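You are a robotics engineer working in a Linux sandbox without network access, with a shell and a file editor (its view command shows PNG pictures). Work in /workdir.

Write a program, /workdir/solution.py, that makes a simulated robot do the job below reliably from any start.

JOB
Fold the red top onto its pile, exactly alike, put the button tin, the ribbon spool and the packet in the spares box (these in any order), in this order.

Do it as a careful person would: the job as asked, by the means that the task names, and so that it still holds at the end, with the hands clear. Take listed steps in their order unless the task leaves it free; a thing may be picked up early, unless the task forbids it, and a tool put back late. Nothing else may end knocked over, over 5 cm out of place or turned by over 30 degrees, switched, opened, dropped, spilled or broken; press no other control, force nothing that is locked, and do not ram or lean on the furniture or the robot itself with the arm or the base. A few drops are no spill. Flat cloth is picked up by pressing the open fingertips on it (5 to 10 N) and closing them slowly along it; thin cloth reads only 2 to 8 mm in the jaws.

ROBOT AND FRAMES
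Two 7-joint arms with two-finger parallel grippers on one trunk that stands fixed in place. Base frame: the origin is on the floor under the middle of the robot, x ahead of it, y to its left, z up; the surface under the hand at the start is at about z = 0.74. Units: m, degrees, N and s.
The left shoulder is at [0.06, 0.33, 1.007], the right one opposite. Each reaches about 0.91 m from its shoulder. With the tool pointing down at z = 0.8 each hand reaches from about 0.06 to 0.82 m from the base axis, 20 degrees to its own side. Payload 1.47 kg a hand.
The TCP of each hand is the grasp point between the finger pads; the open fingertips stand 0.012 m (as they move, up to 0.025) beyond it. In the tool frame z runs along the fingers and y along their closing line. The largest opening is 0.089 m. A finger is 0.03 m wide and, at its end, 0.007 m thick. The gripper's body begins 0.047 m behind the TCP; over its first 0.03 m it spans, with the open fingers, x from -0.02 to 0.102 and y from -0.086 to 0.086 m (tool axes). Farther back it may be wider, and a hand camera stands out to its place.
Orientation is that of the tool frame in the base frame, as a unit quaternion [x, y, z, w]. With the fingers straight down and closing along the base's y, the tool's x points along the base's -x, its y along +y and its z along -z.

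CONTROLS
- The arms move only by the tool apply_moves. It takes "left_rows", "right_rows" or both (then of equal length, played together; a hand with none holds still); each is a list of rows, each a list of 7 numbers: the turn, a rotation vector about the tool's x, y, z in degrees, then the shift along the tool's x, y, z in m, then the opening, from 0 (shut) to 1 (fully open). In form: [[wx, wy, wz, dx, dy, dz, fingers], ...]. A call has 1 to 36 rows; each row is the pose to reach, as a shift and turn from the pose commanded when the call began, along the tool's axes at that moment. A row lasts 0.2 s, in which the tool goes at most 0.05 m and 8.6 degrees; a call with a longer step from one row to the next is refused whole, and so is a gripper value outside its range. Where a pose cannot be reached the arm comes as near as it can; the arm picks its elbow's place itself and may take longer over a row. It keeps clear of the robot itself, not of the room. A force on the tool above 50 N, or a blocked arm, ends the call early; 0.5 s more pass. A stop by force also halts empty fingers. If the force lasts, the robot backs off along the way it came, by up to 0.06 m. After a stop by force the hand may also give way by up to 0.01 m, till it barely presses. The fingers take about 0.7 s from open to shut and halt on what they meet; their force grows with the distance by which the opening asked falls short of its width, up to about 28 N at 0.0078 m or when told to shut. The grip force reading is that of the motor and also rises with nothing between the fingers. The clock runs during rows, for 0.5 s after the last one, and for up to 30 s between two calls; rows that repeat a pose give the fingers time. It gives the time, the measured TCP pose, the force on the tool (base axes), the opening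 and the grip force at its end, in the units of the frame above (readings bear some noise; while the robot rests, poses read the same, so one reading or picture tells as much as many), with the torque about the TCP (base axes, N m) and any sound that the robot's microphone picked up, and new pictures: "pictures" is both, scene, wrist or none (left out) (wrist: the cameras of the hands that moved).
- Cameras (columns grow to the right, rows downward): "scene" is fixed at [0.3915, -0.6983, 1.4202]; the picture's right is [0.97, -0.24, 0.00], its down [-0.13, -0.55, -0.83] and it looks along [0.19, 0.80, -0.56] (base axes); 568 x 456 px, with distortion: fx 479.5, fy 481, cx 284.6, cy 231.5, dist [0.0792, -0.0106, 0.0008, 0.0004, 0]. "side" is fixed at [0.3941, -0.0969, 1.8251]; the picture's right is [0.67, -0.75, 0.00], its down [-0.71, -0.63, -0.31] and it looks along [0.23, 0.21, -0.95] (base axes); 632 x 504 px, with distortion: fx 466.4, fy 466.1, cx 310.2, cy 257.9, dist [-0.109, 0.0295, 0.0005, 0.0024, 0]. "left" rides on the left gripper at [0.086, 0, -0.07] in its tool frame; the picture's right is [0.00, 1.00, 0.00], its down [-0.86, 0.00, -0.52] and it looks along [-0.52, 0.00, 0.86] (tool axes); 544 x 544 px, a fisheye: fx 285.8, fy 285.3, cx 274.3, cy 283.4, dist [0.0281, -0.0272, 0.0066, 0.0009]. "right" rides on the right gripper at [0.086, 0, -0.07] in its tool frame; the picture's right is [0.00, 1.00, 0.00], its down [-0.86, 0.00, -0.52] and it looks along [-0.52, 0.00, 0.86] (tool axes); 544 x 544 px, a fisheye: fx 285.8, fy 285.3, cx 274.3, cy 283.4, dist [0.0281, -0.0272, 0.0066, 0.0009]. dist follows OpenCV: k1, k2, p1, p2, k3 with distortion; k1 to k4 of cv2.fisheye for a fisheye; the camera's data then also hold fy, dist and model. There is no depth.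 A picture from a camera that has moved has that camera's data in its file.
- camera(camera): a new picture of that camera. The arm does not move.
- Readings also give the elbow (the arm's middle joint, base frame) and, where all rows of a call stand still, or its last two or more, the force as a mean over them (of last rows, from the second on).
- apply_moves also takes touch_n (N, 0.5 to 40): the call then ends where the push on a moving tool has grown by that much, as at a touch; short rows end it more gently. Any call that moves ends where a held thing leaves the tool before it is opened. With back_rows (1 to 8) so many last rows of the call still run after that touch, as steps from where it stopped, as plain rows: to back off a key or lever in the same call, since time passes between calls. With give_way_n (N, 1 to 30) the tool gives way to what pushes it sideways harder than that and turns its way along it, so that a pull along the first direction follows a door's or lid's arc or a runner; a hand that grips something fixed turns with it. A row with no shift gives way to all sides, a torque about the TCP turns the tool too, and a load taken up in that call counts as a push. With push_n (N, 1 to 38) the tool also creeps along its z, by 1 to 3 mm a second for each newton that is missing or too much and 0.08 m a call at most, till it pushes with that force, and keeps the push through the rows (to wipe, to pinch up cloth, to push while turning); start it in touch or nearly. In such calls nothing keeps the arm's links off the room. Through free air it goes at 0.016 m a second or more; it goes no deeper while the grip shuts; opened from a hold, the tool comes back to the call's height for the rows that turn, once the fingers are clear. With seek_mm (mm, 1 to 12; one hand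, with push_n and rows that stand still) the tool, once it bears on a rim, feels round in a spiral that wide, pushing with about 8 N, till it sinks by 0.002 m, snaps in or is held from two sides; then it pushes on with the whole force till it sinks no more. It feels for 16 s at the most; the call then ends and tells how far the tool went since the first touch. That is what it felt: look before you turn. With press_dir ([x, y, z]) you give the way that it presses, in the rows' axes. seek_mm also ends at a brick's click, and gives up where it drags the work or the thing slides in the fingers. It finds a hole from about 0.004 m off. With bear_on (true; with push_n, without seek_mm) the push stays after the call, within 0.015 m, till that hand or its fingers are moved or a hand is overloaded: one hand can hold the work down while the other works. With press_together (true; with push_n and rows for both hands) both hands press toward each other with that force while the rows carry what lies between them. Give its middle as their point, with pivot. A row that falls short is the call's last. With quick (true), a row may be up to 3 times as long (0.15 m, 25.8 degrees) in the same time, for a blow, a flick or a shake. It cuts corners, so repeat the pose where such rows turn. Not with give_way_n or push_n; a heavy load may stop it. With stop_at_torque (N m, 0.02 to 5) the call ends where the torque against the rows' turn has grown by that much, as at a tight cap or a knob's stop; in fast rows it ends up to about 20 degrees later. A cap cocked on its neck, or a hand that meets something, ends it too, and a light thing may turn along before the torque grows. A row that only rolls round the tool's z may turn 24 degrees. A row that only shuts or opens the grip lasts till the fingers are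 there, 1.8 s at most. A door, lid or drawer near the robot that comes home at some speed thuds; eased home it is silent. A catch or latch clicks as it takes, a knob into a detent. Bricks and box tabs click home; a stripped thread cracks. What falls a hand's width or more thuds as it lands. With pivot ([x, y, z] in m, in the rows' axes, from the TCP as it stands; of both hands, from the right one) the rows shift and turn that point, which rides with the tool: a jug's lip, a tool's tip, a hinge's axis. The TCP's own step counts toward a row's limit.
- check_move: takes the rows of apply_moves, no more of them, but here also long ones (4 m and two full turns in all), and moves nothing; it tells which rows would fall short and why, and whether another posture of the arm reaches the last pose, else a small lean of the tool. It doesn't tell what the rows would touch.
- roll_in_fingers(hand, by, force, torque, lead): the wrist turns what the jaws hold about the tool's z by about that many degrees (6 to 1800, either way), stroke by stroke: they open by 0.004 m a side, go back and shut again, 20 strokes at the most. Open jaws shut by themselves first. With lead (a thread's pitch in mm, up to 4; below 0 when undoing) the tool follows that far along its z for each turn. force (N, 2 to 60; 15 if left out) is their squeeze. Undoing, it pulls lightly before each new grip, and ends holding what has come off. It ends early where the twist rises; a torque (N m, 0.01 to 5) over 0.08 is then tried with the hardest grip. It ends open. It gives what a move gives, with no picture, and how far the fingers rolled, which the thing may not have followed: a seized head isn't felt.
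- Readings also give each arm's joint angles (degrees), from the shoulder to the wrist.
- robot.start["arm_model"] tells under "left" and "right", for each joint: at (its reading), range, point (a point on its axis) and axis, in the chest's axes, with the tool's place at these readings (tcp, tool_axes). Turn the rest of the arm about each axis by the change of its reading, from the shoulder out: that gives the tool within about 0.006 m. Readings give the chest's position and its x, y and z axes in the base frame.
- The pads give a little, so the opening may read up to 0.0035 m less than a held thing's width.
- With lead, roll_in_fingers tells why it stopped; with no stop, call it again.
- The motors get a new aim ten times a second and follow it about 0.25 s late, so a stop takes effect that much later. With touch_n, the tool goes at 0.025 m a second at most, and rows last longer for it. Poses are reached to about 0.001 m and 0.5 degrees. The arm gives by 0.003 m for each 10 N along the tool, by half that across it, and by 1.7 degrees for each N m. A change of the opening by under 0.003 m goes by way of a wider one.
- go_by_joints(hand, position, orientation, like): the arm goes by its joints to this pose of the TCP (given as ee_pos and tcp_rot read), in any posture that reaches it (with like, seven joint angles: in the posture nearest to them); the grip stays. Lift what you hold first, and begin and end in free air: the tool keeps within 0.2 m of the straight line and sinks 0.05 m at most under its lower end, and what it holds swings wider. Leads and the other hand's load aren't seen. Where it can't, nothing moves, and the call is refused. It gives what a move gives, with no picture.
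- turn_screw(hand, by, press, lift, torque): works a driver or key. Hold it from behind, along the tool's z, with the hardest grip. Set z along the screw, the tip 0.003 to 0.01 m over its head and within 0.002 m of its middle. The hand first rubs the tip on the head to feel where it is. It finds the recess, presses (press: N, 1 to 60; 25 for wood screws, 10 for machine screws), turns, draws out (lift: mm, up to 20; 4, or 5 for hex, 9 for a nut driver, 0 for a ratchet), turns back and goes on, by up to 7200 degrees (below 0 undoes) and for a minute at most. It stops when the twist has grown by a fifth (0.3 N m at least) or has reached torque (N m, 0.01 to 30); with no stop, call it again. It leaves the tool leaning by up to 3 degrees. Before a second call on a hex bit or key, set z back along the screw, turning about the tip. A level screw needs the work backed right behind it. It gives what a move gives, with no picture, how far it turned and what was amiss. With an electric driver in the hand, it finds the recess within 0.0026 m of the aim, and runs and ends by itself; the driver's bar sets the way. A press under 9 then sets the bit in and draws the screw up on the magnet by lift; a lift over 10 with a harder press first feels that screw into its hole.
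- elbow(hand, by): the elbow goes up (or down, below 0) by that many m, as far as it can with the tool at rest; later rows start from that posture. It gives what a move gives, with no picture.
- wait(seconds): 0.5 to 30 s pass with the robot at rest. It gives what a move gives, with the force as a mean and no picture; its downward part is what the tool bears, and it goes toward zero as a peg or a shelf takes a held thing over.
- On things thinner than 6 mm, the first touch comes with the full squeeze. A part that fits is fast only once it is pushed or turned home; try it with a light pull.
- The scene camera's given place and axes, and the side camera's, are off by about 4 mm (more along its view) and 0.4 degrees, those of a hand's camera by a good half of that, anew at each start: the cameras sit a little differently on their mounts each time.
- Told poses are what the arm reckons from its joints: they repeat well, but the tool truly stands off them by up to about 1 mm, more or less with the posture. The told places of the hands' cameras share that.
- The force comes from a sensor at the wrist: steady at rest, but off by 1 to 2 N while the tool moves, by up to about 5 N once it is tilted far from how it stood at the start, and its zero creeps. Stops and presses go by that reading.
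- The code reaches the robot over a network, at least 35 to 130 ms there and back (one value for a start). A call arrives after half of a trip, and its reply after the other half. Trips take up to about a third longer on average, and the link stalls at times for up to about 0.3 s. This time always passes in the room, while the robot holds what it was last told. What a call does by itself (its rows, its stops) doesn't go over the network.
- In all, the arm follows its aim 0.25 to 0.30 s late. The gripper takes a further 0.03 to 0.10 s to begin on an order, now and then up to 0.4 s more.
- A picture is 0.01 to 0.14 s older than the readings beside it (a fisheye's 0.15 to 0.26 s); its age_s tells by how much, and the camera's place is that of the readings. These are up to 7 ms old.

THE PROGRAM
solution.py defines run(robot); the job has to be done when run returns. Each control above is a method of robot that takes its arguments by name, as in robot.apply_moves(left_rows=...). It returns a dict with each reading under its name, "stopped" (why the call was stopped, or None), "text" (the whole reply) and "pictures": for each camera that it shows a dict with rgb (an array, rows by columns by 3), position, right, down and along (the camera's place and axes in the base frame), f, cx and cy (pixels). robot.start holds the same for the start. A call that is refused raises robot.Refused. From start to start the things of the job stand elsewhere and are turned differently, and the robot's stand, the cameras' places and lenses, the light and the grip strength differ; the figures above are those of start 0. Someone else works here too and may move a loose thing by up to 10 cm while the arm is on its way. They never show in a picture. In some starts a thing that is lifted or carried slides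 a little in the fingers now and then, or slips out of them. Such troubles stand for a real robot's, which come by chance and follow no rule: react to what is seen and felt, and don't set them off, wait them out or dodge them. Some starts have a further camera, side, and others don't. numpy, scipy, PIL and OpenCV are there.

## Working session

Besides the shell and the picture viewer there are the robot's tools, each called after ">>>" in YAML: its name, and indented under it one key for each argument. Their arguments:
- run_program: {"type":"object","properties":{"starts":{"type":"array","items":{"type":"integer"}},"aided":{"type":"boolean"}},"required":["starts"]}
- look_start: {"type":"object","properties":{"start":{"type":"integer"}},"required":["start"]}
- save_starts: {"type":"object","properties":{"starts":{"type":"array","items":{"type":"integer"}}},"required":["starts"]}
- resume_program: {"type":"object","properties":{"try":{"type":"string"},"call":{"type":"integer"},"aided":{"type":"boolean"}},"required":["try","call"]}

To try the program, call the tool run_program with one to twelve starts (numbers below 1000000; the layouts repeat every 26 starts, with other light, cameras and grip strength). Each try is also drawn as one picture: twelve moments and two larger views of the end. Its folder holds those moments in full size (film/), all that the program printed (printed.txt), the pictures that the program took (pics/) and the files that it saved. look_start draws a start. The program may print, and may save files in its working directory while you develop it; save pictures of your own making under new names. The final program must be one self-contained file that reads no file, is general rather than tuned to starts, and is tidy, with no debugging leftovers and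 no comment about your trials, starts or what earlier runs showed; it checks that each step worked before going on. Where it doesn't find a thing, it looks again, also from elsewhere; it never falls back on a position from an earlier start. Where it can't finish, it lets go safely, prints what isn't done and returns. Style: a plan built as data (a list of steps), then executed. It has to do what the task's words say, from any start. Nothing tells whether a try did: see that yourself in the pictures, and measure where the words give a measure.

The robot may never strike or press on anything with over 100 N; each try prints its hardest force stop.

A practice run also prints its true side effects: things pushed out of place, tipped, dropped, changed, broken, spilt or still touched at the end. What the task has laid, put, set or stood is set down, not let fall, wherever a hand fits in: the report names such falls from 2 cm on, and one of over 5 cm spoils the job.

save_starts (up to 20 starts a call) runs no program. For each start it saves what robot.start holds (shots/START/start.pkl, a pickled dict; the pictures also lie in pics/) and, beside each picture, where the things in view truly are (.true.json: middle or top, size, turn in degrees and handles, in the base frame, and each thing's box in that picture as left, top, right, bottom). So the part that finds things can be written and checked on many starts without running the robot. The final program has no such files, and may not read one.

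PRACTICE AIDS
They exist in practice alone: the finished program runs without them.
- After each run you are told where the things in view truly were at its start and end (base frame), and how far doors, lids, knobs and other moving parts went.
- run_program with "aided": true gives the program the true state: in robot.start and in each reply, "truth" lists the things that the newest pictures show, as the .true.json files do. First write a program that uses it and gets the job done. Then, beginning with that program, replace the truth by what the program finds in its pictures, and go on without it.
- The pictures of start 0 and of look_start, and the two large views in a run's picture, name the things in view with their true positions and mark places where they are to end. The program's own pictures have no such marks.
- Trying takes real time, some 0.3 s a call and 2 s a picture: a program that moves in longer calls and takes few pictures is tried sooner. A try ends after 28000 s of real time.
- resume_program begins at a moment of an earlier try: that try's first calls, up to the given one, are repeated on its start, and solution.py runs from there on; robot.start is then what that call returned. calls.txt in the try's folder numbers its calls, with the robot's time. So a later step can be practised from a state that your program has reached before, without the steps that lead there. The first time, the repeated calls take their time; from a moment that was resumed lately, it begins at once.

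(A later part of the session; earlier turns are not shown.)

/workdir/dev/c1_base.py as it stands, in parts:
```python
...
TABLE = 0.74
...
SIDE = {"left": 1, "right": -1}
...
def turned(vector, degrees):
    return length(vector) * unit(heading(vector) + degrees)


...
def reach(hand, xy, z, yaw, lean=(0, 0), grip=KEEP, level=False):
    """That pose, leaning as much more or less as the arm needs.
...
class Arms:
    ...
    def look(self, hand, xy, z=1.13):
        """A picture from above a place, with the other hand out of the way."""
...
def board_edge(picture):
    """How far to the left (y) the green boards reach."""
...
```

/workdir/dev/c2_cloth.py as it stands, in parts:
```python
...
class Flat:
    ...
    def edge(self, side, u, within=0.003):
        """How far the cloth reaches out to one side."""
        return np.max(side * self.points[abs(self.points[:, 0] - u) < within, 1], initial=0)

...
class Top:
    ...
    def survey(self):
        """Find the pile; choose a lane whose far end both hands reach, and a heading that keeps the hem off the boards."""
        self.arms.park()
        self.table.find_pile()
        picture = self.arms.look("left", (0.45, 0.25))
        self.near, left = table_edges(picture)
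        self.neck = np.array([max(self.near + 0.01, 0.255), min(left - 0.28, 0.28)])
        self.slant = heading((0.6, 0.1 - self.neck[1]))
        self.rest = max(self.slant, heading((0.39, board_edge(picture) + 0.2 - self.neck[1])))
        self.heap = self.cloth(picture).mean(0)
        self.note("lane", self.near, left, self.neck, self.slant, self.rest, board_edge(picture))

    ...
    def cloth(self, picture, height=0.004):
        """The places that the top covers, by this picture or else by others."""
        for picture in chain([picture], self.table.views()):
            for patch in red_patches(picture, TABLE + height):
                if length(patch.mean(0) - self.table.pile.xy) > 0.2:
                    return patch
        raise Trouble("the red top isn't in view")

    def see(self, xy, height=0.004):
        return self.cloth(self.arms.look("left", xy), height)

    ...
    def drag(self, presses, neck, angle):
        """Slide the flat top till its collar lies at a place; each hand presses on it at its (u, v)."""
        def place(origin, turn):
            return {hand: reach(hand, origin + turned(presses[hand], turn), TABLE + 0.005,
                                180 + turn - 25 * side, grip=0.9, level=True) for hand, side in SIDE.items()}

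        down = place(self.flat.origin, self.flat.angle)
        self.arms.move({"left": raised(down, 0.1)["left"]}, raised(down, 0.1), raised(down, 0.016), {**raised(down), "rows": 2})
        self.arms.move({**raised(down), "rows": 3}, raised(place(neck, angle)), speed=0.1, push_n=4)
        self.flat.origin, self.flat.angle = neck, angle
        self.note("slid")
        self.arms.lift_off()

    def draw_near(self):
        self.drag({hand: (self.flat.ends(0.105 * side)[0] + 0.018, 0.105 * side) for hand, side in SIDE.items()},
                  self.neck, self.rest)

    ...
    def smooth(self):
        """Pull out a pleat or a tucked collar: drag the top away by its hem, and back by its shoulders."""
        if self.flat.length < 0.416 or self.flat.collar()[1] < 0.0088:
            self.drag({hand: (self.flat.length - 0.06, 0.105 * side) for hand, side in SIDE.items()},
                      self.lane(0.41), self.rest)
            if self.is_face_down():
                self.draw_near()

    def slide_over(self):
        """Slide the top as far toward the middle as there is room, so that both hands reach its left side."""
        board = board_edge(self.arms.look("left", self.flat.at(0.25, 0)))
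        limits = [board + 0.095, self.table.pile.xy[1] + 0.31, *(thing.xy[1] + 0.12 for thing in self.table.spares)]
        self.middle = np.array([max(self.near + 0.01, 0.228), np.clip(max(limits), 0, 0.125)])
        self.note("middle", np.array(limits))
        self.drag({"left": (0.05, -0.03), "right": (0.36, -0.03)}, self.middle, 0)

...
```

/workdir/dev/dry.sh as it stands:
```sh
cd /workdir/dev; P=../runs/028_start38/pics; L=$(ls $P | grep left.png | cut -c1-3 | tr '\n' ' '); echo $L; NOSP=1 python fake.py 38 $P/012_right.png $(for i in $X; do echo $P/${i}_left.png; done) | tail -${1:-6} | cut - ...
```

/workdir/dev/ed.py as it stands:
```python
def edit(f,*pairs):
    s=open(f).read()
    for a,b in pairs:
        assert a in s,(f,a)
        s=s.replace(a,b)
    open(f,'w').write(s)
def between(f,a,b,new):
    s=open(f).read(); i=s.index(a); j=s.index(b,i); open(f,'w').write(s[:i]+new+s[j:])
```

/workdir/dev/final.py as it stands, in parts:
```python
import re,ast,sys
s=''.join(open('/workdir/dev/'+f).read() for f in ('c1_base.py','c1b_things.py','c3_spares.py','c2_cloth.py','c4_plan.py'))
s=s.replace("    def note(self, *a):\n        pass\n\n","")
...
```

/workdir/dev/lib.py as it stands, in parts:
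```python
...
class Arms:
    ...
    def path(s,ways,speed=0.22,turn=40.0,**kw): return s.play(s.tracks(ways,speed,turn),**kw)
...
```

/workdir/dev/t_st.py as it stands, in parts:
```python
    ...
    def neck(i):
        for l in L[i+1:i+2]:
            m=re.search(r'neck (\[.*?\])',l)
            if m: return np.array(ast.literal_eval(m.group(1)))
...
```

View /workdir/dev/a.png

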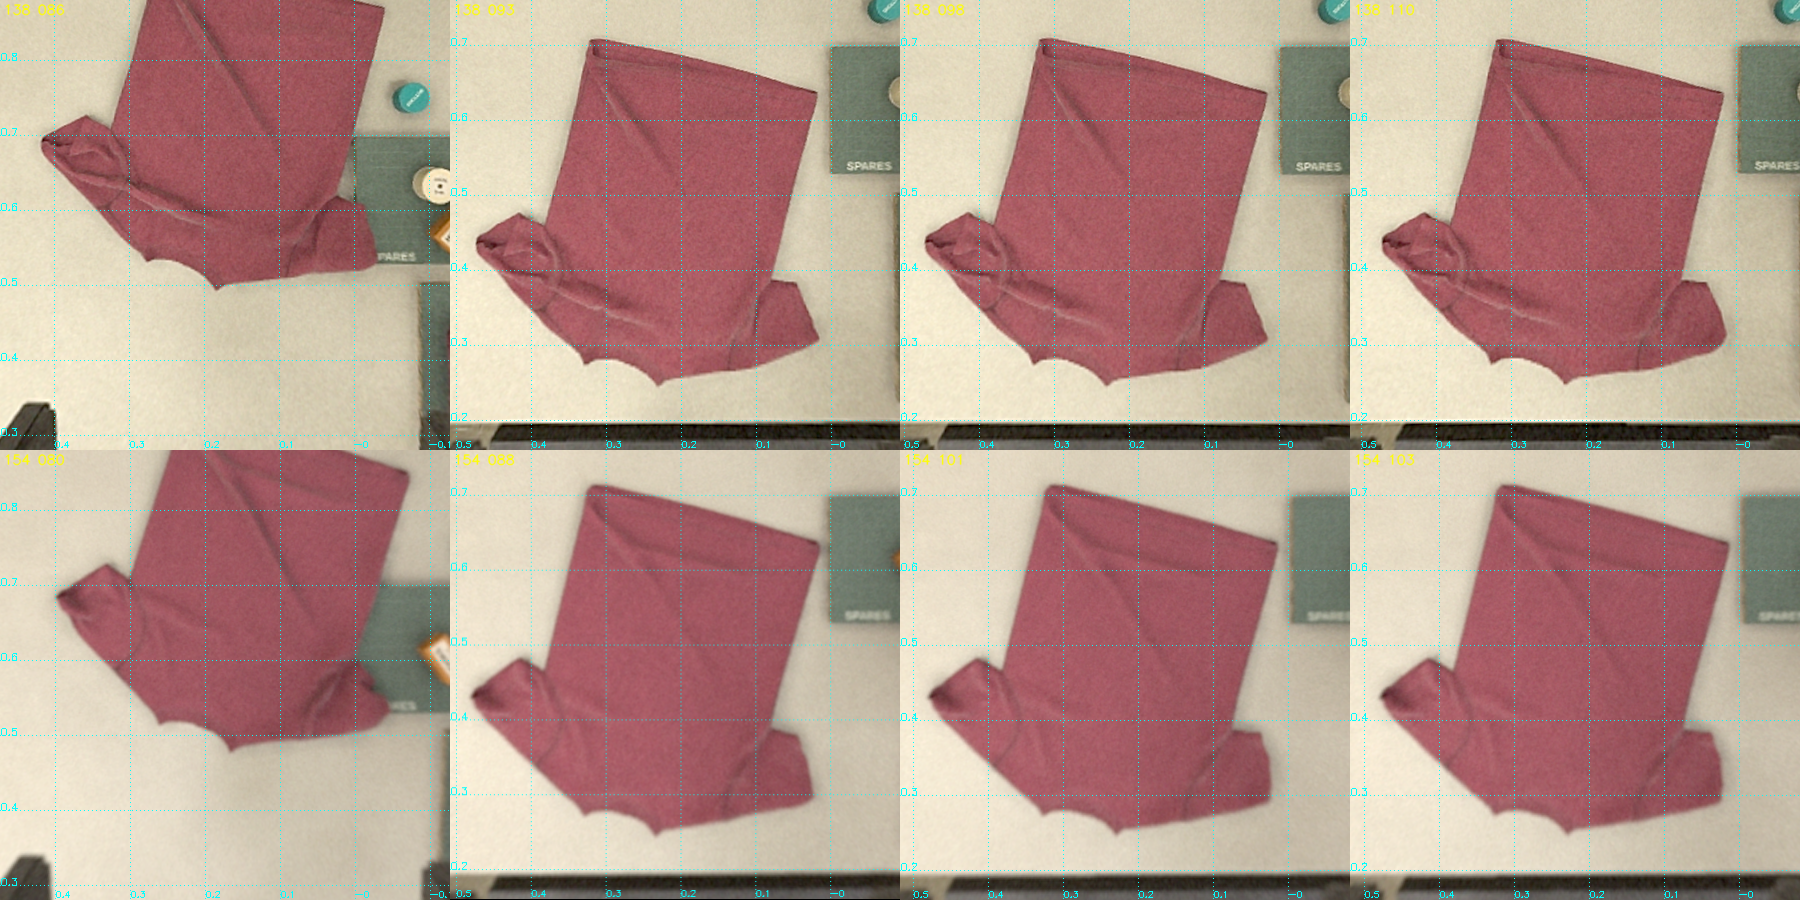

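```bash
cd /workdir/dev; cat > /tmp/e.py <<'EOF'
import sys; sys.path.insert(0,'/workdir/dev')
from ed import *
edit('c2_cloth.py',
 ("board_edge(picture) + 0.2 - ","board_edge(picture) + 0.225 - "),
 ("""        return self.cloth(self.arms.look("left", xy), height)""",
  """        return self.cloth(self.arms.look("left", np.minimum(xy, (0.7, self.neck[1] + 0.05))), height)"""),
 ('''each hand presses on it at its (u, v)."""''','''each hand presses on it at its (u, v, opening)."""'''),
 ("""            return {hand: reach(hand, origin + turned(presses[hand], turn), TABLE + 0.005,
                                180 + turn - 25 * side, grip=0.9, level=True) for hand, side in SIDE.items()}
""","""            return {hand: reach(hand, origin + turned((u, v), turn), TABLE + 0.005, 180 + turn - 25 * SIDE[hand],
                                grip=opening, level=True) for hand, (u, v, opening) in presses.items()}
"""),
 ("[0] + 0.018, 0.105 * side) for","[0] + 0.018, 0.105 * side, 0.9) for"),
 ("(self.flat.length - 0.06, 0.105 * side) for","(self.flat.length - 0.06, 0.105 * side, 0.9) for"),
 ("""        self.drag({"left": (0.05, -0.03), "right": (0.36, -0.03)}, self.middle, 0)""",
  """        beside_sleeve = (0.07, 0.027 - self.flat.edge(SIDE["right"], 0.07), 0.25)
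        self.drag({"left": beside_sleeve, "right": (0.36, -0.03, 0.9)}, self.middle, 0)"""),
)
EOF
python /tmp/e.py; python final.py; X="014 037 057 069 078 081 091 091 091 100 111 112 124" sh dry.sh 3; cp ../solution.py old/solution_035.py; mkdir -p old/v35; cp c1_base.py c1b_things.py c3_spares.py c2_cloth.py c4_plan.py old/v35/
```

```text
1049 lines; longest 130
000 007 014 037 057 069 078 081 091 100 111 112 113 124
All done.
```

>>> run_program:
  starts: [137,139,140,142,143,144,146,147,148,149,150,164]

```text
start 137: the program ran to its end; ended at 380 s after 187 calls; force stops 0; side effects: none; picture: runs/035_start137/film.png
truly, at the start (base frame, m): red top middle [0.421, 0.094, 0.772], its own corners (two of the hem, then the upper outer ends) [[0.414, 0.015, 0.741], [0.417, 0.088, 0.741], [0.526, 0.128, 0.741], [0.337, 0.052, 0.741]], the middle of its top edge [0.456, 0.174, 0.745], 20% lying open; button tin middle [0.76, -0.208, 0.75], turned 102.0 degrees; spares box top [0.618, -0.347, 0.753], turned -89.0 degrees; ribbon spool middle [0.594, -0.159, 0.761], turned 117.0 degrees; packet middle [0.764, 0.033, 0.75], turned -21.0 degrees; folded red top middle [0.356, -0.349, 0.801], turned -95.0 degrees; folded red top middle [0.362, -0.347, 0.78], turned -94.0 degrees; folded red top middle [0.356, -0.355, 0.759], turned -96.0 degrees; order board middle [0.356, -0.348, 0.744], turned -95.0 degrees; spares board middle [0.617, -0.267, 0.744], turned -89.0 degrees; spares box middle [0.618, -0.347, 0.766], turned -89.0 degrees
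truly, at the end (base frame, m): red top middle [0.349, -0.348, 0.823], its own corners (two of the hem, then the upper outer ends) [[0.43, -0.328, 0.817], [0.448, -0.403, 0.818], [0.373, -0.315, 0.824], [0.372, -0.374, 0.821]], the middle of its top edge [0.465, -0.358, 0.813], 28% lying open; button tin middle [0.587, -0.323, 0.763], turned 92.0 degrees; spares box top [0.618, -0.347, 0.753], turned -89.0 degrees; ribbon spool middle [0.658, -0.323, 0.765], turned 99.0 degrees; packet middle [0.615, -0.375, 0.763], turned 0.0 degrees; folded red top middle [0.356, -0.349, 0.801], turned -95.0 degrees; folded red top middle [0.362, -0.347, 0.78], turned -94.0 degrees; folded red top middle [0.356, -0.355, 0.759], turned -96.0 degrees; order board middle [0.356, -0.348, 0.744], turned -95.0 degrees; spares box middle [0.618, -0.347, 0.766], turned -89.0 degrees; spares board middle [0.617, -0.267, 0.744], turned -89.0 degrees
All done.

start 139: the program ran to its end; ended at 470 s after 225 calls; force stops 0; side effects: none; picture: runs/035_start139/film.png
truly, at the start (base frame, m): red top middle [0.469, 0.046, 0.772], its own corners (two of the hem, then the upper outer ends) [[0.484, -0.032, 0.741], [0.467, 0.038, 0.741], [0.561, 0.107, 0.741], [0.4, -0.019, 0.741]], the middle of its top edge [0.481, 0.132, 0.745], 21% lying open; button tin middle [0.619, 0.054, 0.75], turned -93.0 degrees; spares box top [0.639, -0.295, 0.753], turned -167.0 degrees; ribbon spool middle [0.703, -0.157, 0.759], turned -31.0 degrees; packet middle [0.529, -0.103, 0.759], turned 20.0 degrees; folded red top middle [0.348, -0.36, 0.801], turned -87.0 degrees; folded red top middle [0.355, -0.352, 0.78], turned -86.0 degrees; folded red top middle [0.351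, -0.36, 0.759], turned -88.0 degrees; order board middle [0.348, -0.359, 0.744], turned -87.0 degrees
truly, at the end (base frame, m): red top middle [0.336, -0.363, 0.823], its own corners (two of the hem, then the upper outer ends) [[0.429, -0.319, 0.827], [0.443, -0.392, 0.818], [0.339, -0.337, 0.821], [0.366, -0.387, 0.828]], the middle of its top edge [0.447, -0.356, 0.814], 27% lying open; button tin middle [0.601, -0.279, 0.763], turned -85.0 degrees; spares box top [0.639, -0.295, 0.753], turned -166.0 degrees; ribbon spool middle [0.663, -0.263, 0.765], turned -51.0 degrees; packet middle [0.647, -0.32, 0.763], turned 15.0 degrees; folded red top middle [0.348, -0.36, 0.801], turned -87.0 degrees; folded red top middle [0.355, -0.352, 0.78], turned -86.0 degrees; folded red top middle [0.351, -0.36, 0.759], turned -88.0 degrees; order board middle [0.348, -0.36, 0.744], turned -87.0 degrees; spares box middle [0.639, -0.295, 0.766], turned -166.0 degrees; spares board middle [0.61, -0.26, 0.744], turned -90.0 degrees
put the button tin in the spares box: the fingers didn't get the button tin
All done.

start 140: the program ran to its end; ended at 388 s after 189 calls; force stops 0; side effects: none; picture: runs/035_start140/film.png
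truly, at the start (base frame, m): red top middle [0.393, 0.054, 0.772], its own corners (two of the hem, then the upper outer ends) [[0.41, -0.023, 0.741], [0.391, 0.047, 0.741], [0.483, 0.119, 0.741], [0.326, -0.012, 0.741]], the middle of its top edge [0.402, 0.141, 0.745], 21% lying open; button tin middle [0.755, -0.261, 0.75], turned 8.0 degrees; spares box top [0.604, -0.26, 0.753], turned 179.0 degrees; ribbon spool middle [0.753, -0.165, 0.752], turned -160.0 degrees; packet middle [0.58, -0.105, 0.759], turned -120.0 degrees; folded red top middle [0.357, -0.333, 0.801], turned -95.0 degrees; folded red top middle [0.363, -0.331, 0.78], turned -94.0 degrees; folded red top middle [0.356, -0.339, 0.759], turned -97.0 degrees; order board middle [0.357, -0.332, 0.744], turned -95.0 degrees
truly, at the end (base frame, m): red top middle [0.343, -0.329, 0.823], its own corners (two of the hem, then the upper outer ends) [[0.447, -0.302, 0.818], [0.453, -0.387, 0.821], [0.346, -0.301, 0.83], [0.362, -0.361, 0.823]], the middle of its top edge [0.453, -0.335, 0.816], 27% lying open; button tin middle [0.573, -0.237, 0.763], turned 3.0 degrees; spares box top [0.604, -0.26, 0.753], turned 179.0 degrees; ribbon spool middle [0.643, -0.239, 0.765], turned -176.0 degrees; packet middle [0.603, -0.288, 0.763], turned -180.0 degrees; folded red top middle [0.357, -0.333, 0.801], turned -95.0 degrees; folded red top middle [0.363, -0.331, 0.78], turned -94.0 degrees; folded red top middle [0.356, -0.339, 0.759], turned -97.0 degrees; order board middle [0.357, -0.332, 0.744], turned -95.0 degrees; spares box middle [0.604, -0.26, 0.766], turned 179.0 degrees; spares board middle [0.613, -0.255, 0.744], turned -89.0 degrees
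All done.

start 142: the program ran to its end; ended at 361 s after 188 calls; force stops 0; side effects: none; picture: runs/035_start142/film.png
truly, at the start (base frame, m): red top middle [0.397, -0.05, 0.772], its own corners (two of the hem, then the upper outer ends) [[0.397, -0.13, 0.741], [0.393, -0.057, 0.741], [0.498, -0.007, 0.741], [0.317, -0.101, 0.741]], the middle of its top edge [0.424, 0.032, 0.745], 20% lying open; button tin middle [0.62, -0.125, 0.75], turned 67.0 degrees; spares box top [0.615, -0.456, 0.753], turned -98.0 degrees; ribbon spool middle [0.713, -0.136, 0.752], turned 157.0 degrees; packet middle [0.663, -0.331, 0.759], turned -99.0 degrees; folded red top middle [0.354, -0.428, 0.801], turned -91.0 degrees; folded red top middle [0.361, -0.423, 0.78], turned -90.0 degrees; folded red top middle [0.354, -0.431, 0.759], turned -92.0 degrees; order board middle [0.354, -0.427, 0.744], turned -91.0 degrees; spares board middle [0.626, -0.376, 0.744], turned -98.0 degrees; spares box middle [0.615, -0.456, 0.766], turned -98.0 degrees
truly, at the end (base frame, m): red top middle [0.349, -0.43, 0.823], its own corners (two of the hem, then the upper outer ends) [[0.429, -0.397, 0.817], [0.462, -0.47, 0.816], [0.347, -0.404, 0.831], [0.385, -0.457, 0.821]], the middle of its top edge [0.465, -0.43, 0.812], 28% lying open; button tin middle [0.586, -0.426, 0.763], turned 40.0 degrees; spares box top [0.615, -0.456, 0.753], turned -98.0 degrees; ribbon spool middle [0.653, -0.438, 0.765], turned 131.0 degrees; packet middle [0.611, -0.482, 0.763], turned 171.0 degrees; folded red top middle [0.354, -0.428, 0.801], turned -91.0 degrees; folded red top middle [0.361, -0.423, 0.78], turned -90.0 degrees; folded red top middle [0.354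, -0.431, 0.759], turned -92.0 degrees; order board middle [0.354, -0.427, 0.744], turned -91.0 degrees; spares box middle [0.615, -0.456, 0.766], turned -98.0 degrees; spares board middle [0.626, -0.376, 0.744], turned -98.0 degrees
make room for folding: a finger came down on something beside the button tin
All done.

start 143: the program ran to its end; ended at 419 s after 203 calls; force stops 0; side effects: none; picture: runs/035_start143/film.png
truly, at the start (base frame, m): red top middle [0.489, 0.168, 0.772], its own corners (two of the hem, then the upper outer ends) [[0.481, 0.089, 0.741], [0.484, 0.161, 0.741], [0.595, 0.2, 0.741], [0.404, 0.126, 0.741]], the middle of its top edge [0.526, 0.246, 0.745], 20% lying open; button tin middle [0.629, -0.088, 0.759], turned -74.0 degrees; spares box top [0.611, -0.303, 0.753], turned -90.0 degrees; ribbon spool middle [0.756, -0.142, 0.752], turned -111.0 degrees; packet middle [0.698, 0.013, 0.75], turned -133.0 degrees; folded red top middle [0.349, -0.29, 0.801], turned -87.0 degrees; folded red top middle [0.357, -0.282, 0.78], turned -85.0 degrees; folded red top middle [0.352, -0.29, 0.759], turned -88.0 degrees; order board middle [0.349, -0.289, 0.744], turned -87.0 degrees
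truly, at the end (base frame, m): red top middle [0.341, -0.29, 0.823], its own corners (two of the hem, then the upper outer ends) [[0.402, -0.245, 0.827], [0.438, -0.303, 0.824], [0.355, -0.269, 0.825], [0.382, -0.311, 0.822]], the middle of its top edge [0.459, -0.286, 0.813], 29% lying open; button tin middle [0.582, -0.269, 0.763], turned -129.0 degrees; spares box top [0.612, -0.299, 0.753], turned -90.0 degrees; ribbon spool middle [0.646, -0.27, 0.765], turned -127.0 degrees; packet middle [0.613, -0.321, 0.763], turned -180.0 degrees; folded red top middle [0.349, -0.29, 0.801], turned -87.0 degrees; folded red top middle [0.357, -0.282, 0.78], turned -85.0 degrees; folded red top middle [0.352, -0.29, 0.759], turned -88.0 degrees; order board middle [0.349, -0.289, 0.744], turned -87.0 degrees; spares box middle [0.612, -0.299, 0.766], turned -90.0 degrees; spares board middle [0.612, -0.223, 0.744], turned -90.0 degrees
All done.

start 144: the program ran to its end; ended at 401 s after 200 calls; force stops 0; side effects: none; picture: runs/035_start144/film.png
truly, at the start (base frame, m): red top middle [0.418, 0.098, 0.772], its own corners (two of the hem, then the upper outer ends) [[0.413, 0.019, 0.741], [0.414, 0.092, 0.741], [0.522, 0.135, 0.741], [0.335, 0.053, 0.741]], the middle of its top edge [0.45, 0.179, 0.745], 21% lying open; button tin middle [0.569, -0.209, 0.759], turned 163.0 degrees; spares box top [0.631, -0.403, 0.753], turned -89.0 degrees; ribbon spool middle [0.597, -0.077, 0.752], turned 104.0 degrees; packet middle [0.759, -0.215, 0.75], turned 28.0 degrees; folded red top middle [0.36, -0.397, 0.801], turned -85.0 degrees; folded red top middle [0.367, -0.387, 0.78], turned -84.0 degrees; folded red top middle [0.362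, -0.395, 0.759], turned -86.0 degrees; order board middle [0.36, -0.396, 0.744], turned -85.0 degrees; spares board middle [0.629, -0.323, 0.744], turned -89.0 degrees; spares box middle [0.631, -0.403, 0.766], turned -89.0 degrees
truly, at the end (base frame, m): red top middle [0.352, -0.395, 0.823], its own corners (two of the hem, then the upper outer ends) [[0.447, -0.349, 0.825], [0.458, -0.413, 0.819], [0.361, -0.354, 0.825], [0.37, -0.42, 0.824]], the middle of its top edge [0.465, -0.383, 0.814], 27% lying open; button tin middle [0.601, -0.376, 0.763], turned 153.0 degrees; spares box top [0.631, -0.402, 0.753], turned -88.0 degrees; ribbon spool middle [0.663, -0.373, 0.765], turned 87.0 degrees; packet middle [0.63, -0.426, 0.763], turned 3.0 degrees; folded red top middle [0.36, -0.397, 0.801], turned -85.0 degrees; folded red top middle [0.367, -0.387, 0.78], turned -84.0 degrees; folded red top middle [0.362, -0.395, 0.759], turned -86.0 degrees; order board middle [0.36, -0.396, 0.744], turned -85.0 degrees; spares box middle [0.631, -0.402, 0.766], turned -88.0 degrees; spares board middle [0.629, -0.323, 0.744], turned -89.0 degrees
All done.

start 146: the program ran to its end; ended at 474 s after 220 calls; force stops 0; side effects: none; picture: runs/035_start146/film.png
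truly, at the start (base frame, m): red top middle [0.378, 0.106, 0.772], its own corners (two of the hem, then the upper outer ends) [[0.37, 0.027, 0.741], [0.374, 0.099, 0.741], [0.483, 0.138, 0.741], [0.294, 0.064, 0.741]], the middle of its top edge [0.414, 0.185, 0.745], 20% lying open; button tin middle [0.753, -0.137, 0.75], turned -1.0 degrees; spares box top [0.662, -0.321, 0.753], turned -96.0 degrees; ribbon spool middle [0.662, -0.126, 0.761], turned 105.0 degrees; packet middle [0.659, 0.021, 0.75], turned -104.0 degrees
truly, at the end (base frame, m): red top middle [0.334, -0.245, 0.823], its own corners (two of the hem, then the upper outer ends) [[0.419, -0.219, 0.818], [0.449, -0.275, 0.82], [0.329, -0.224, 0.832], [0.36, -0.271, 0.823]], the middle of its top edge [0.448, -0.255, 0.82], 27% lying open; button tin middle [0.629, -0.293, 0.763], turned -22.0 degrees; spares box top [0.662, -0.321, 0.753], turned -96.0 degrees; ribbon spool middle [0.695, -0.302, 0.765], turned 4.0 degrees; packet middle [0.658, -0.348, 0.763], turned 174.0 degrees; folded red top middle [0.356, -0.248, 0.801], turned -94.0 degrees; folded red top middle [0.362, -0.246, 0.78], turned -93.0 degrees; folded red top middle [0.356, -0.254, 0.759], turned -96.0 degrees; order board middle [0.356, -0.247, 0.744], turned -94.0 degrees; spares board middle [0.607, -0.271, 0.744], turned -89.0 degrees; spares box middle [0.662, -0.321, 0.766], turned -96.0 degrees
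put the ribbon spool in the spares box: stopped in row 8 (right hand): the held thing left the tool; the commanded pose is now the measured one
All done.

start 147: the program ran to its end; ended at 386 s after 185 calls; force stops 0; side effects: none; picture: runs/035_start147/film.png
truly, at the start (base frame, m): red top middle [0.414, -0.004, 0.772], its own corners (two of the hem, then the upper outer ends) [[0.426, -0.082, 0.741], [0.411, -0.011, 0.741], [0.508, 0.054, 0.741], [0.343, -0.065, 0.741]], the middle of its top edge [0.43, 0.081, 0.745], 21% lying open; button tin middle [0.739, -0.281, 0.75], turned -126.0 degrees; spares box top [0.61, -0.39, 0.753], turned -90.0 degrees; ribbon spool middle [0.691, -0.072, 0.752], turned 60.0 degrees; packet middle [0.663, -0.268, 0.759], turned 173.0 degrees; folded red top middle [0.356, -0.35, 0.801], turned -96.0 degrees; folded red top middle [0.362, -0.349, 0.78], turned -95.0 degrees; folded red top middle [0.355, -0.357, 0.759], turned -98.0 degrees; order board middle [0.356, -0.349, 0.744], turned -97.0 degrees; spares board middle [0.61, -0.31, 0.744], turned -90.0 degrees; spares box middle [0.61, -0.39, 0.766], turned -90.0 degrees
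truly, at the end (base frame, m): red top middle [0.351, -0.35, 0.823], its own corners (two of the hem, then the upper outer ends) [[0.449, -0.323, 0.821], [0.455, -0.405, 0.816], [0.355, -0.319, 0.829], [0.371, -0.377, 0.82]], the middle of its top edge [0.47, -0.359, 0.811], 28% lying open; button tin middle [0.578, -0.366, 0.763], turned -130.0 degrees; spares box top [0.61, -0.39, 0.753], turned -90.0 degrees; ribbon spool middle [0.644, -0.367, 0.765], turned 47.0 degrees; packet middle [0.613, -0.418, 0.763], turned 0.0 degrees; folded red top middle [0.356, -0.35, 0.801], turned -96.0 degrees; folded red top middle [0.362, -0.349, 0.78], turned -95.0 degrees; folded red top middle [0.355, -0.357, 0.759], turned -98.0 degrees; order board middle [0.356, -0.349, 0.744], turned -97.0 degrees; spares box middle [0.61, -0.39, 0.766], turned -90.0 degrees; spares board middle [0.61, -0.31, 0.744], turned -90.0 degrees
All done.

start 148: the program ran to its end; ended at 413 s after 201 calls; force stops 0; side effects: none; picture: runs/035_start148/film.png
truly, at the start (base frame, m): red top middle [0.473, 0.103, 0.772], its own corners (two of the hem, then the upper outer ends) [[0.476, 0.024, 0.741], [0.469, 0.096, 0.741], [0.572, 0.15, 0.741], [0.395, 0.05, 0.741]], the middle of its top edge [0.497, 0.186, 0.745], 20% lying open; button tin middle [0.757, -0.121, 0.75], turned 23.0 degrees; spares box top [0.594, -0.269, 0.753], turned 4.0 degrees; ribbon spool middle [0.489, -0.015, 0.752], turned -10.0 degrees; packet middle [0.656, -0.035, 0.75], turned -3.0 degrees; folded red top middle [0.354, -0.312, 0.801], turned -89.0 degrees; folded red top middle [0.361, -0.305, 0.78], turned -88.0 degrees; folded red top middle [0.354, -0.313, 0.759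], turned -91.0 degrees; order board middle [0.353, -0.311, 0.744], turned -89.0 degrees
truly, at the end (base frame, m): red top middle [0.344, -0.314, 0.824], its own corners (two of the hem, then the upper outer ends) [[0.458, -0.285, 0.817], [0.44, -0.342, 0.828], [0.346, -0.294, 0.83], [0.381, -0.355, 0.823]], the middle of its top edge [0.452, -0.311, 0.823], 26% lying open; button tin middle [0.561, -0.248, 0.763], turned 10.0 degrees; spares box top [0.594, -0.269, 0.753], turned 4.0 degrees; ribbon spool middle [0.631, -0.246, 0.765], turned -86.0 degrees; packet middle [0.594, -0.297, 0.763], turned 3.0 degrees; folded red top middle [0.354, -0.312, 0.801], turned -89.0 degrees; folded red top middle [0.361, -0.305, 0.78], turned -88.0 degrees; folded red top middle [0.354, -0.313, 0.759], turned -91.0 degrees; order board middle [0.353, -0.311, 0.744], turned -89.0 degrees; spares box middle [0.594, -0.269, 0.766], turned 4.0 degrees; spares board middle [0.61, -0.258, 0.744], turned -95.0 degrees
All done.

start 149: the program ran to its end; ended at 345 s after 173 calls; force stops 0; side effects: none; picture: runs/035_start149/film.png
truly, at the start (base frame, m): red top middle [0.398, 0.151, 0.772], its own corners (two of the hem, then the upper outer ends) [[0.375, 0.075, 0.741], [0.392, 0.146, 0.741], [0.508, 0.163, 0.741], [0.307, 0.126, 0.741]], the middle of its top edge [0.448, 0.222, 0.745], 20% lying open; button tin middle [0.665, -0.097, 0.759], turned -19.0 degrees; spares box top [0.612, -0.332, 0.753], turned -91.0 degrees; ribbon spool middle [0.763, -0.2, 0.752], turned -177.0 degrees; packet middle [0.648, -0.212, 0.759], turned -152.0 degrees; folded red top middle [0.366, -0.332, 0.801], turned -87.0 degrees; folded red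 top middle [0.373, -0.324, 0.78], turned -86.0 degrees; folded red top middle [0.368, -0.333, 0.759], turned -89.0 degrees; order board middle [0.365, -0.331, 0.744], turned -88.0 degrees; spares board middle [0.613, -0.252, 0.744], turned -91.0 degrees; spares box middle [0.612, -0.332, 0.766], turned -91.0 degrees
truly, at the end (base frame, m): red top middle [0.356, -0.338, 0.824], its own corners (two of the hem, then the upper outer ends) [[0.438, -0.3, 0.813], [0.464, -0.377, 0.815], [0.359, -0.307, 0.834], [0.387, -0.349, 0.827]], the middle of its top edge [0.474, -0.334, 0.813], 27% lying open; button tin middle [0.581, -0.31, 0.763], turned -39.0 degrees; spares box top [0.612, -0.332, 0.753], turned -91.0 degrees; ribbon spool middle [0.645, -0.312, 0.765], turned 173.0 degrees; packet middle [0.616, -0.36, 0.763], turned 179.0 degrees; folded red top middle [0.366, -0.332, 0.801], turned -87.0 degrees; folded red top middle [0.373, -0.324, 0.78], turned -86.0 degrees; folded red top middle [0.368, -0.333, 0.759], turned -89.0 degrees; order board middle [0.365, -0.331, 0.744], turned -88.0 degrees; spares box middle [0.612, -0.332, 0.766], turned -91.0 degrees; spares board middle [0.613, -0.252, 0.744], turned -91.0 degrees
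All done.

start 150: the program ran to its end; ended at 447 s after 214 calls; force stops 0; side effects: none; picture: runs/035_start150/film.png
truly, at the start (base frame, m): red top middle [0.452, 0.167, 0.772], its own corners (two of the hem, then the upper outer ends) [[0.452, 0.087, 0.741], [0.448, 0.16, 0.741], [0.553, 0.21, 0.741], [0.372, 0.116, 0.741]], the middle of its top edge [0.479, 0.249, 0.745], 20% lying open; button tin middle [0.702, -0.037, 0.758], turned -130.0 degrees; spares box top [0.632, -0.281, 0.753], turned -93.0 degrees; ribbon spool middle [0.649, -0.165, 0.761], turned -120.0 degrees; packet middle [0.576, -0.018, 0.756], turned 119.0 degrees; folded red top middle [0.361, -0.304, 0.801], turned -90.0 degrees; folded red top middle [0.369, -0.298, 0.78], turned -89.0 degrees; folded red top middle [0.361, -0.307, 0.759], turned -92.0 degrees; order board middle [0.361, -0.303, 0.744], turned -90.0 degrees; spares board middle [0.636, -0.201, 0.744], turned -93.0 degrees; spares box middle [0.632, -0.281, 0.766], turned -93.0 degrees
truly, at the end (base frame, m): red top middle [0.341, -0.308, 0.824], its own corners (two of the hem, then the upper outer ends) [[0.436, -0.288, 0.82], [0.453, -0.344, 0.816], [0.322, -0.298, 0.83], [0.358, -0.334, 0.823]], the middle of its top edge [0.449, -0.316, 0.819], 27% lying open; button tin middle [0.602, -0.252, 0.763], turned -134.0 degrees; spares box top [0.634, -0.279, 0.753], turned -94.0 degrees; ribbon spool middle [0.672, -0.256, 0.765], turned 160.0 degrees; packet middle [0.633, -0.305, 0.763], turned -3.0 degrees; folded red top middle [0.361, -0.304, 0.801], turned -90.0 degrees; folded red top middle [0.369, -0.298, 0.78], turned -89.0 degrees; folded red top middle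 [0.361, -0.307, 0.759], turned -92.0 degrees; order board middle [0.361, -0.303, 0.744], turned -90.0 degrees; spares box middle [0.634, -0.279, 0.766], turned -94.0 degrees; spares board middle [0.639, -0.199, 0.744], turned -94.0 degrees
make room for folding: stopped in row 6 (right hand): the held thing left the tool; the commanded pose is now the measured one
All done.

start 164: the program ran to its end; ended at 437 s after 214 calls; force stops 0; side effects: none; picture: runs/035_start164/film.png
truly, at the start (base frame, m): red top middle [0.408, 0.176, 0.772], its own corners (two of the hem, then the upper outer ends) [[0.421, 0.098, 0.741], [0.405, 0.169, 0.741], [0.501, 0.235, 0.741], [0.338, 0.113, 0.741]], the middle of its top edge [0.422, 0.262, 0.745], 20% lying open; button tin middle [0.746, -0.072, 0.75], turned 136.0 degrees; spares box top [0.61, -0.24, 0.753], turned -90.0 degrees; ribbon spool middle [0.602, 0.017, 0.757], turned -97.0 degrees; packet middle [0.739, 0.139, 0.75], turned -41.0 degrees; folded red top middle [0.36, -0.203, 0.801], turned -89.0 degrees; folded red top middle [0.368, -0.197, 0.78], turned -88.0 degrees; folded red top middle [0.36, -0.205, 0.759], turned -91.0 degrees; order board middle [0.36, -0.202, 0.744], turned -89.0 degrees
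truly, at the end (base frame, m): red top middle [0.354, -0.206, 0.824], its own corners (two of the hem, then the upper outer ends) [[0.443, -0.189, 0.82], [0.469, -0.234, 0.823], [0.348, -0.184, 0.831], [0.394, -0.234, 0.823]], the middle of its top edge [0.459, -0.212, 0.822], 27% lying open; button tin middle [0.576, -0.216, 0.763], turned 116.0 degrees; spares box top [0.61, -0.24, 0.753], turned -90.0 degrees; ribbon spool middle [0.648, -0.217, 0.765], turned -119.0 degrees; packet middle [0.61, -0.268, 0.763], turned 0.0 degrees; folded red top middle [0.36, -0.203, 0.801], turned -89.0 degrees; folded red top middle [0.368, -0.197, 0.78], turned -88.0 degrees; folded red top middle [0.36, -0.205, 0.759], turned -91.0 degrees; order board middle [0.36, -0.202, 0.744], turned -89.0 degrees; spares box middle [0.61, -0.24, 0.766], turned -90.0 degrees; spares board middle [0.61, -0.16, 0.744], turned -90.0 degrees
fold the top in half: the fingers caught too little cloth
All done.
```

```bash
cd /workdir/dev; W=450 python show.py 035 E; O=b W=300 python show.py 035 -4,-2,-1; python t_on.py 035 | sed 's/first.*| sq\(.*\)| sq/| sq/'
```

```text
137 | sq0.93 ext [-110  121 -105  101] sl3.4 print [26  6] 5.6 598
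139 | sq0.91 ext [-114  112  -91   96] sl2.1 print [13  1] 5.7 557
140 | sq0.92 ext [-115  110  -93  105] sl2.9 print [ 6 11] 0.4 566
142 | sq0.92 ext [-109  127 -100   97] sl4.0 print [23  1] 7.7 584
143 | sq0.91 ext [-121  117  -95  107] sl3.5 print [20  6] 3.1 583
144 | sq0.92 ext [-106  119  -89  104] sl3.2 print [17 10] 4.8 600
146 | sq0.91 ext [-127  100  -95   97] sl2.5 print [-5  1] 5.0 569
147 | sq0.92 ext [-104  128 -100   95] sl3.1 print [23 10] -0.6 550
148 | sq0.92 ext [-109  111  -94   94] sl1.1 print [9 5] 4.0 591
149 | sq0.92 ext [-109  118 -104   85] sl1.5 print [21 -4] 3.5 596
150 | sq0.94 ext [-113  105  -96   96] sl-0.4 print [3 2] -2.1 577
164 | sq0.92 ext [-108  111 -100   92] sl0.1 print [ 6 -2] -3.7 611
```

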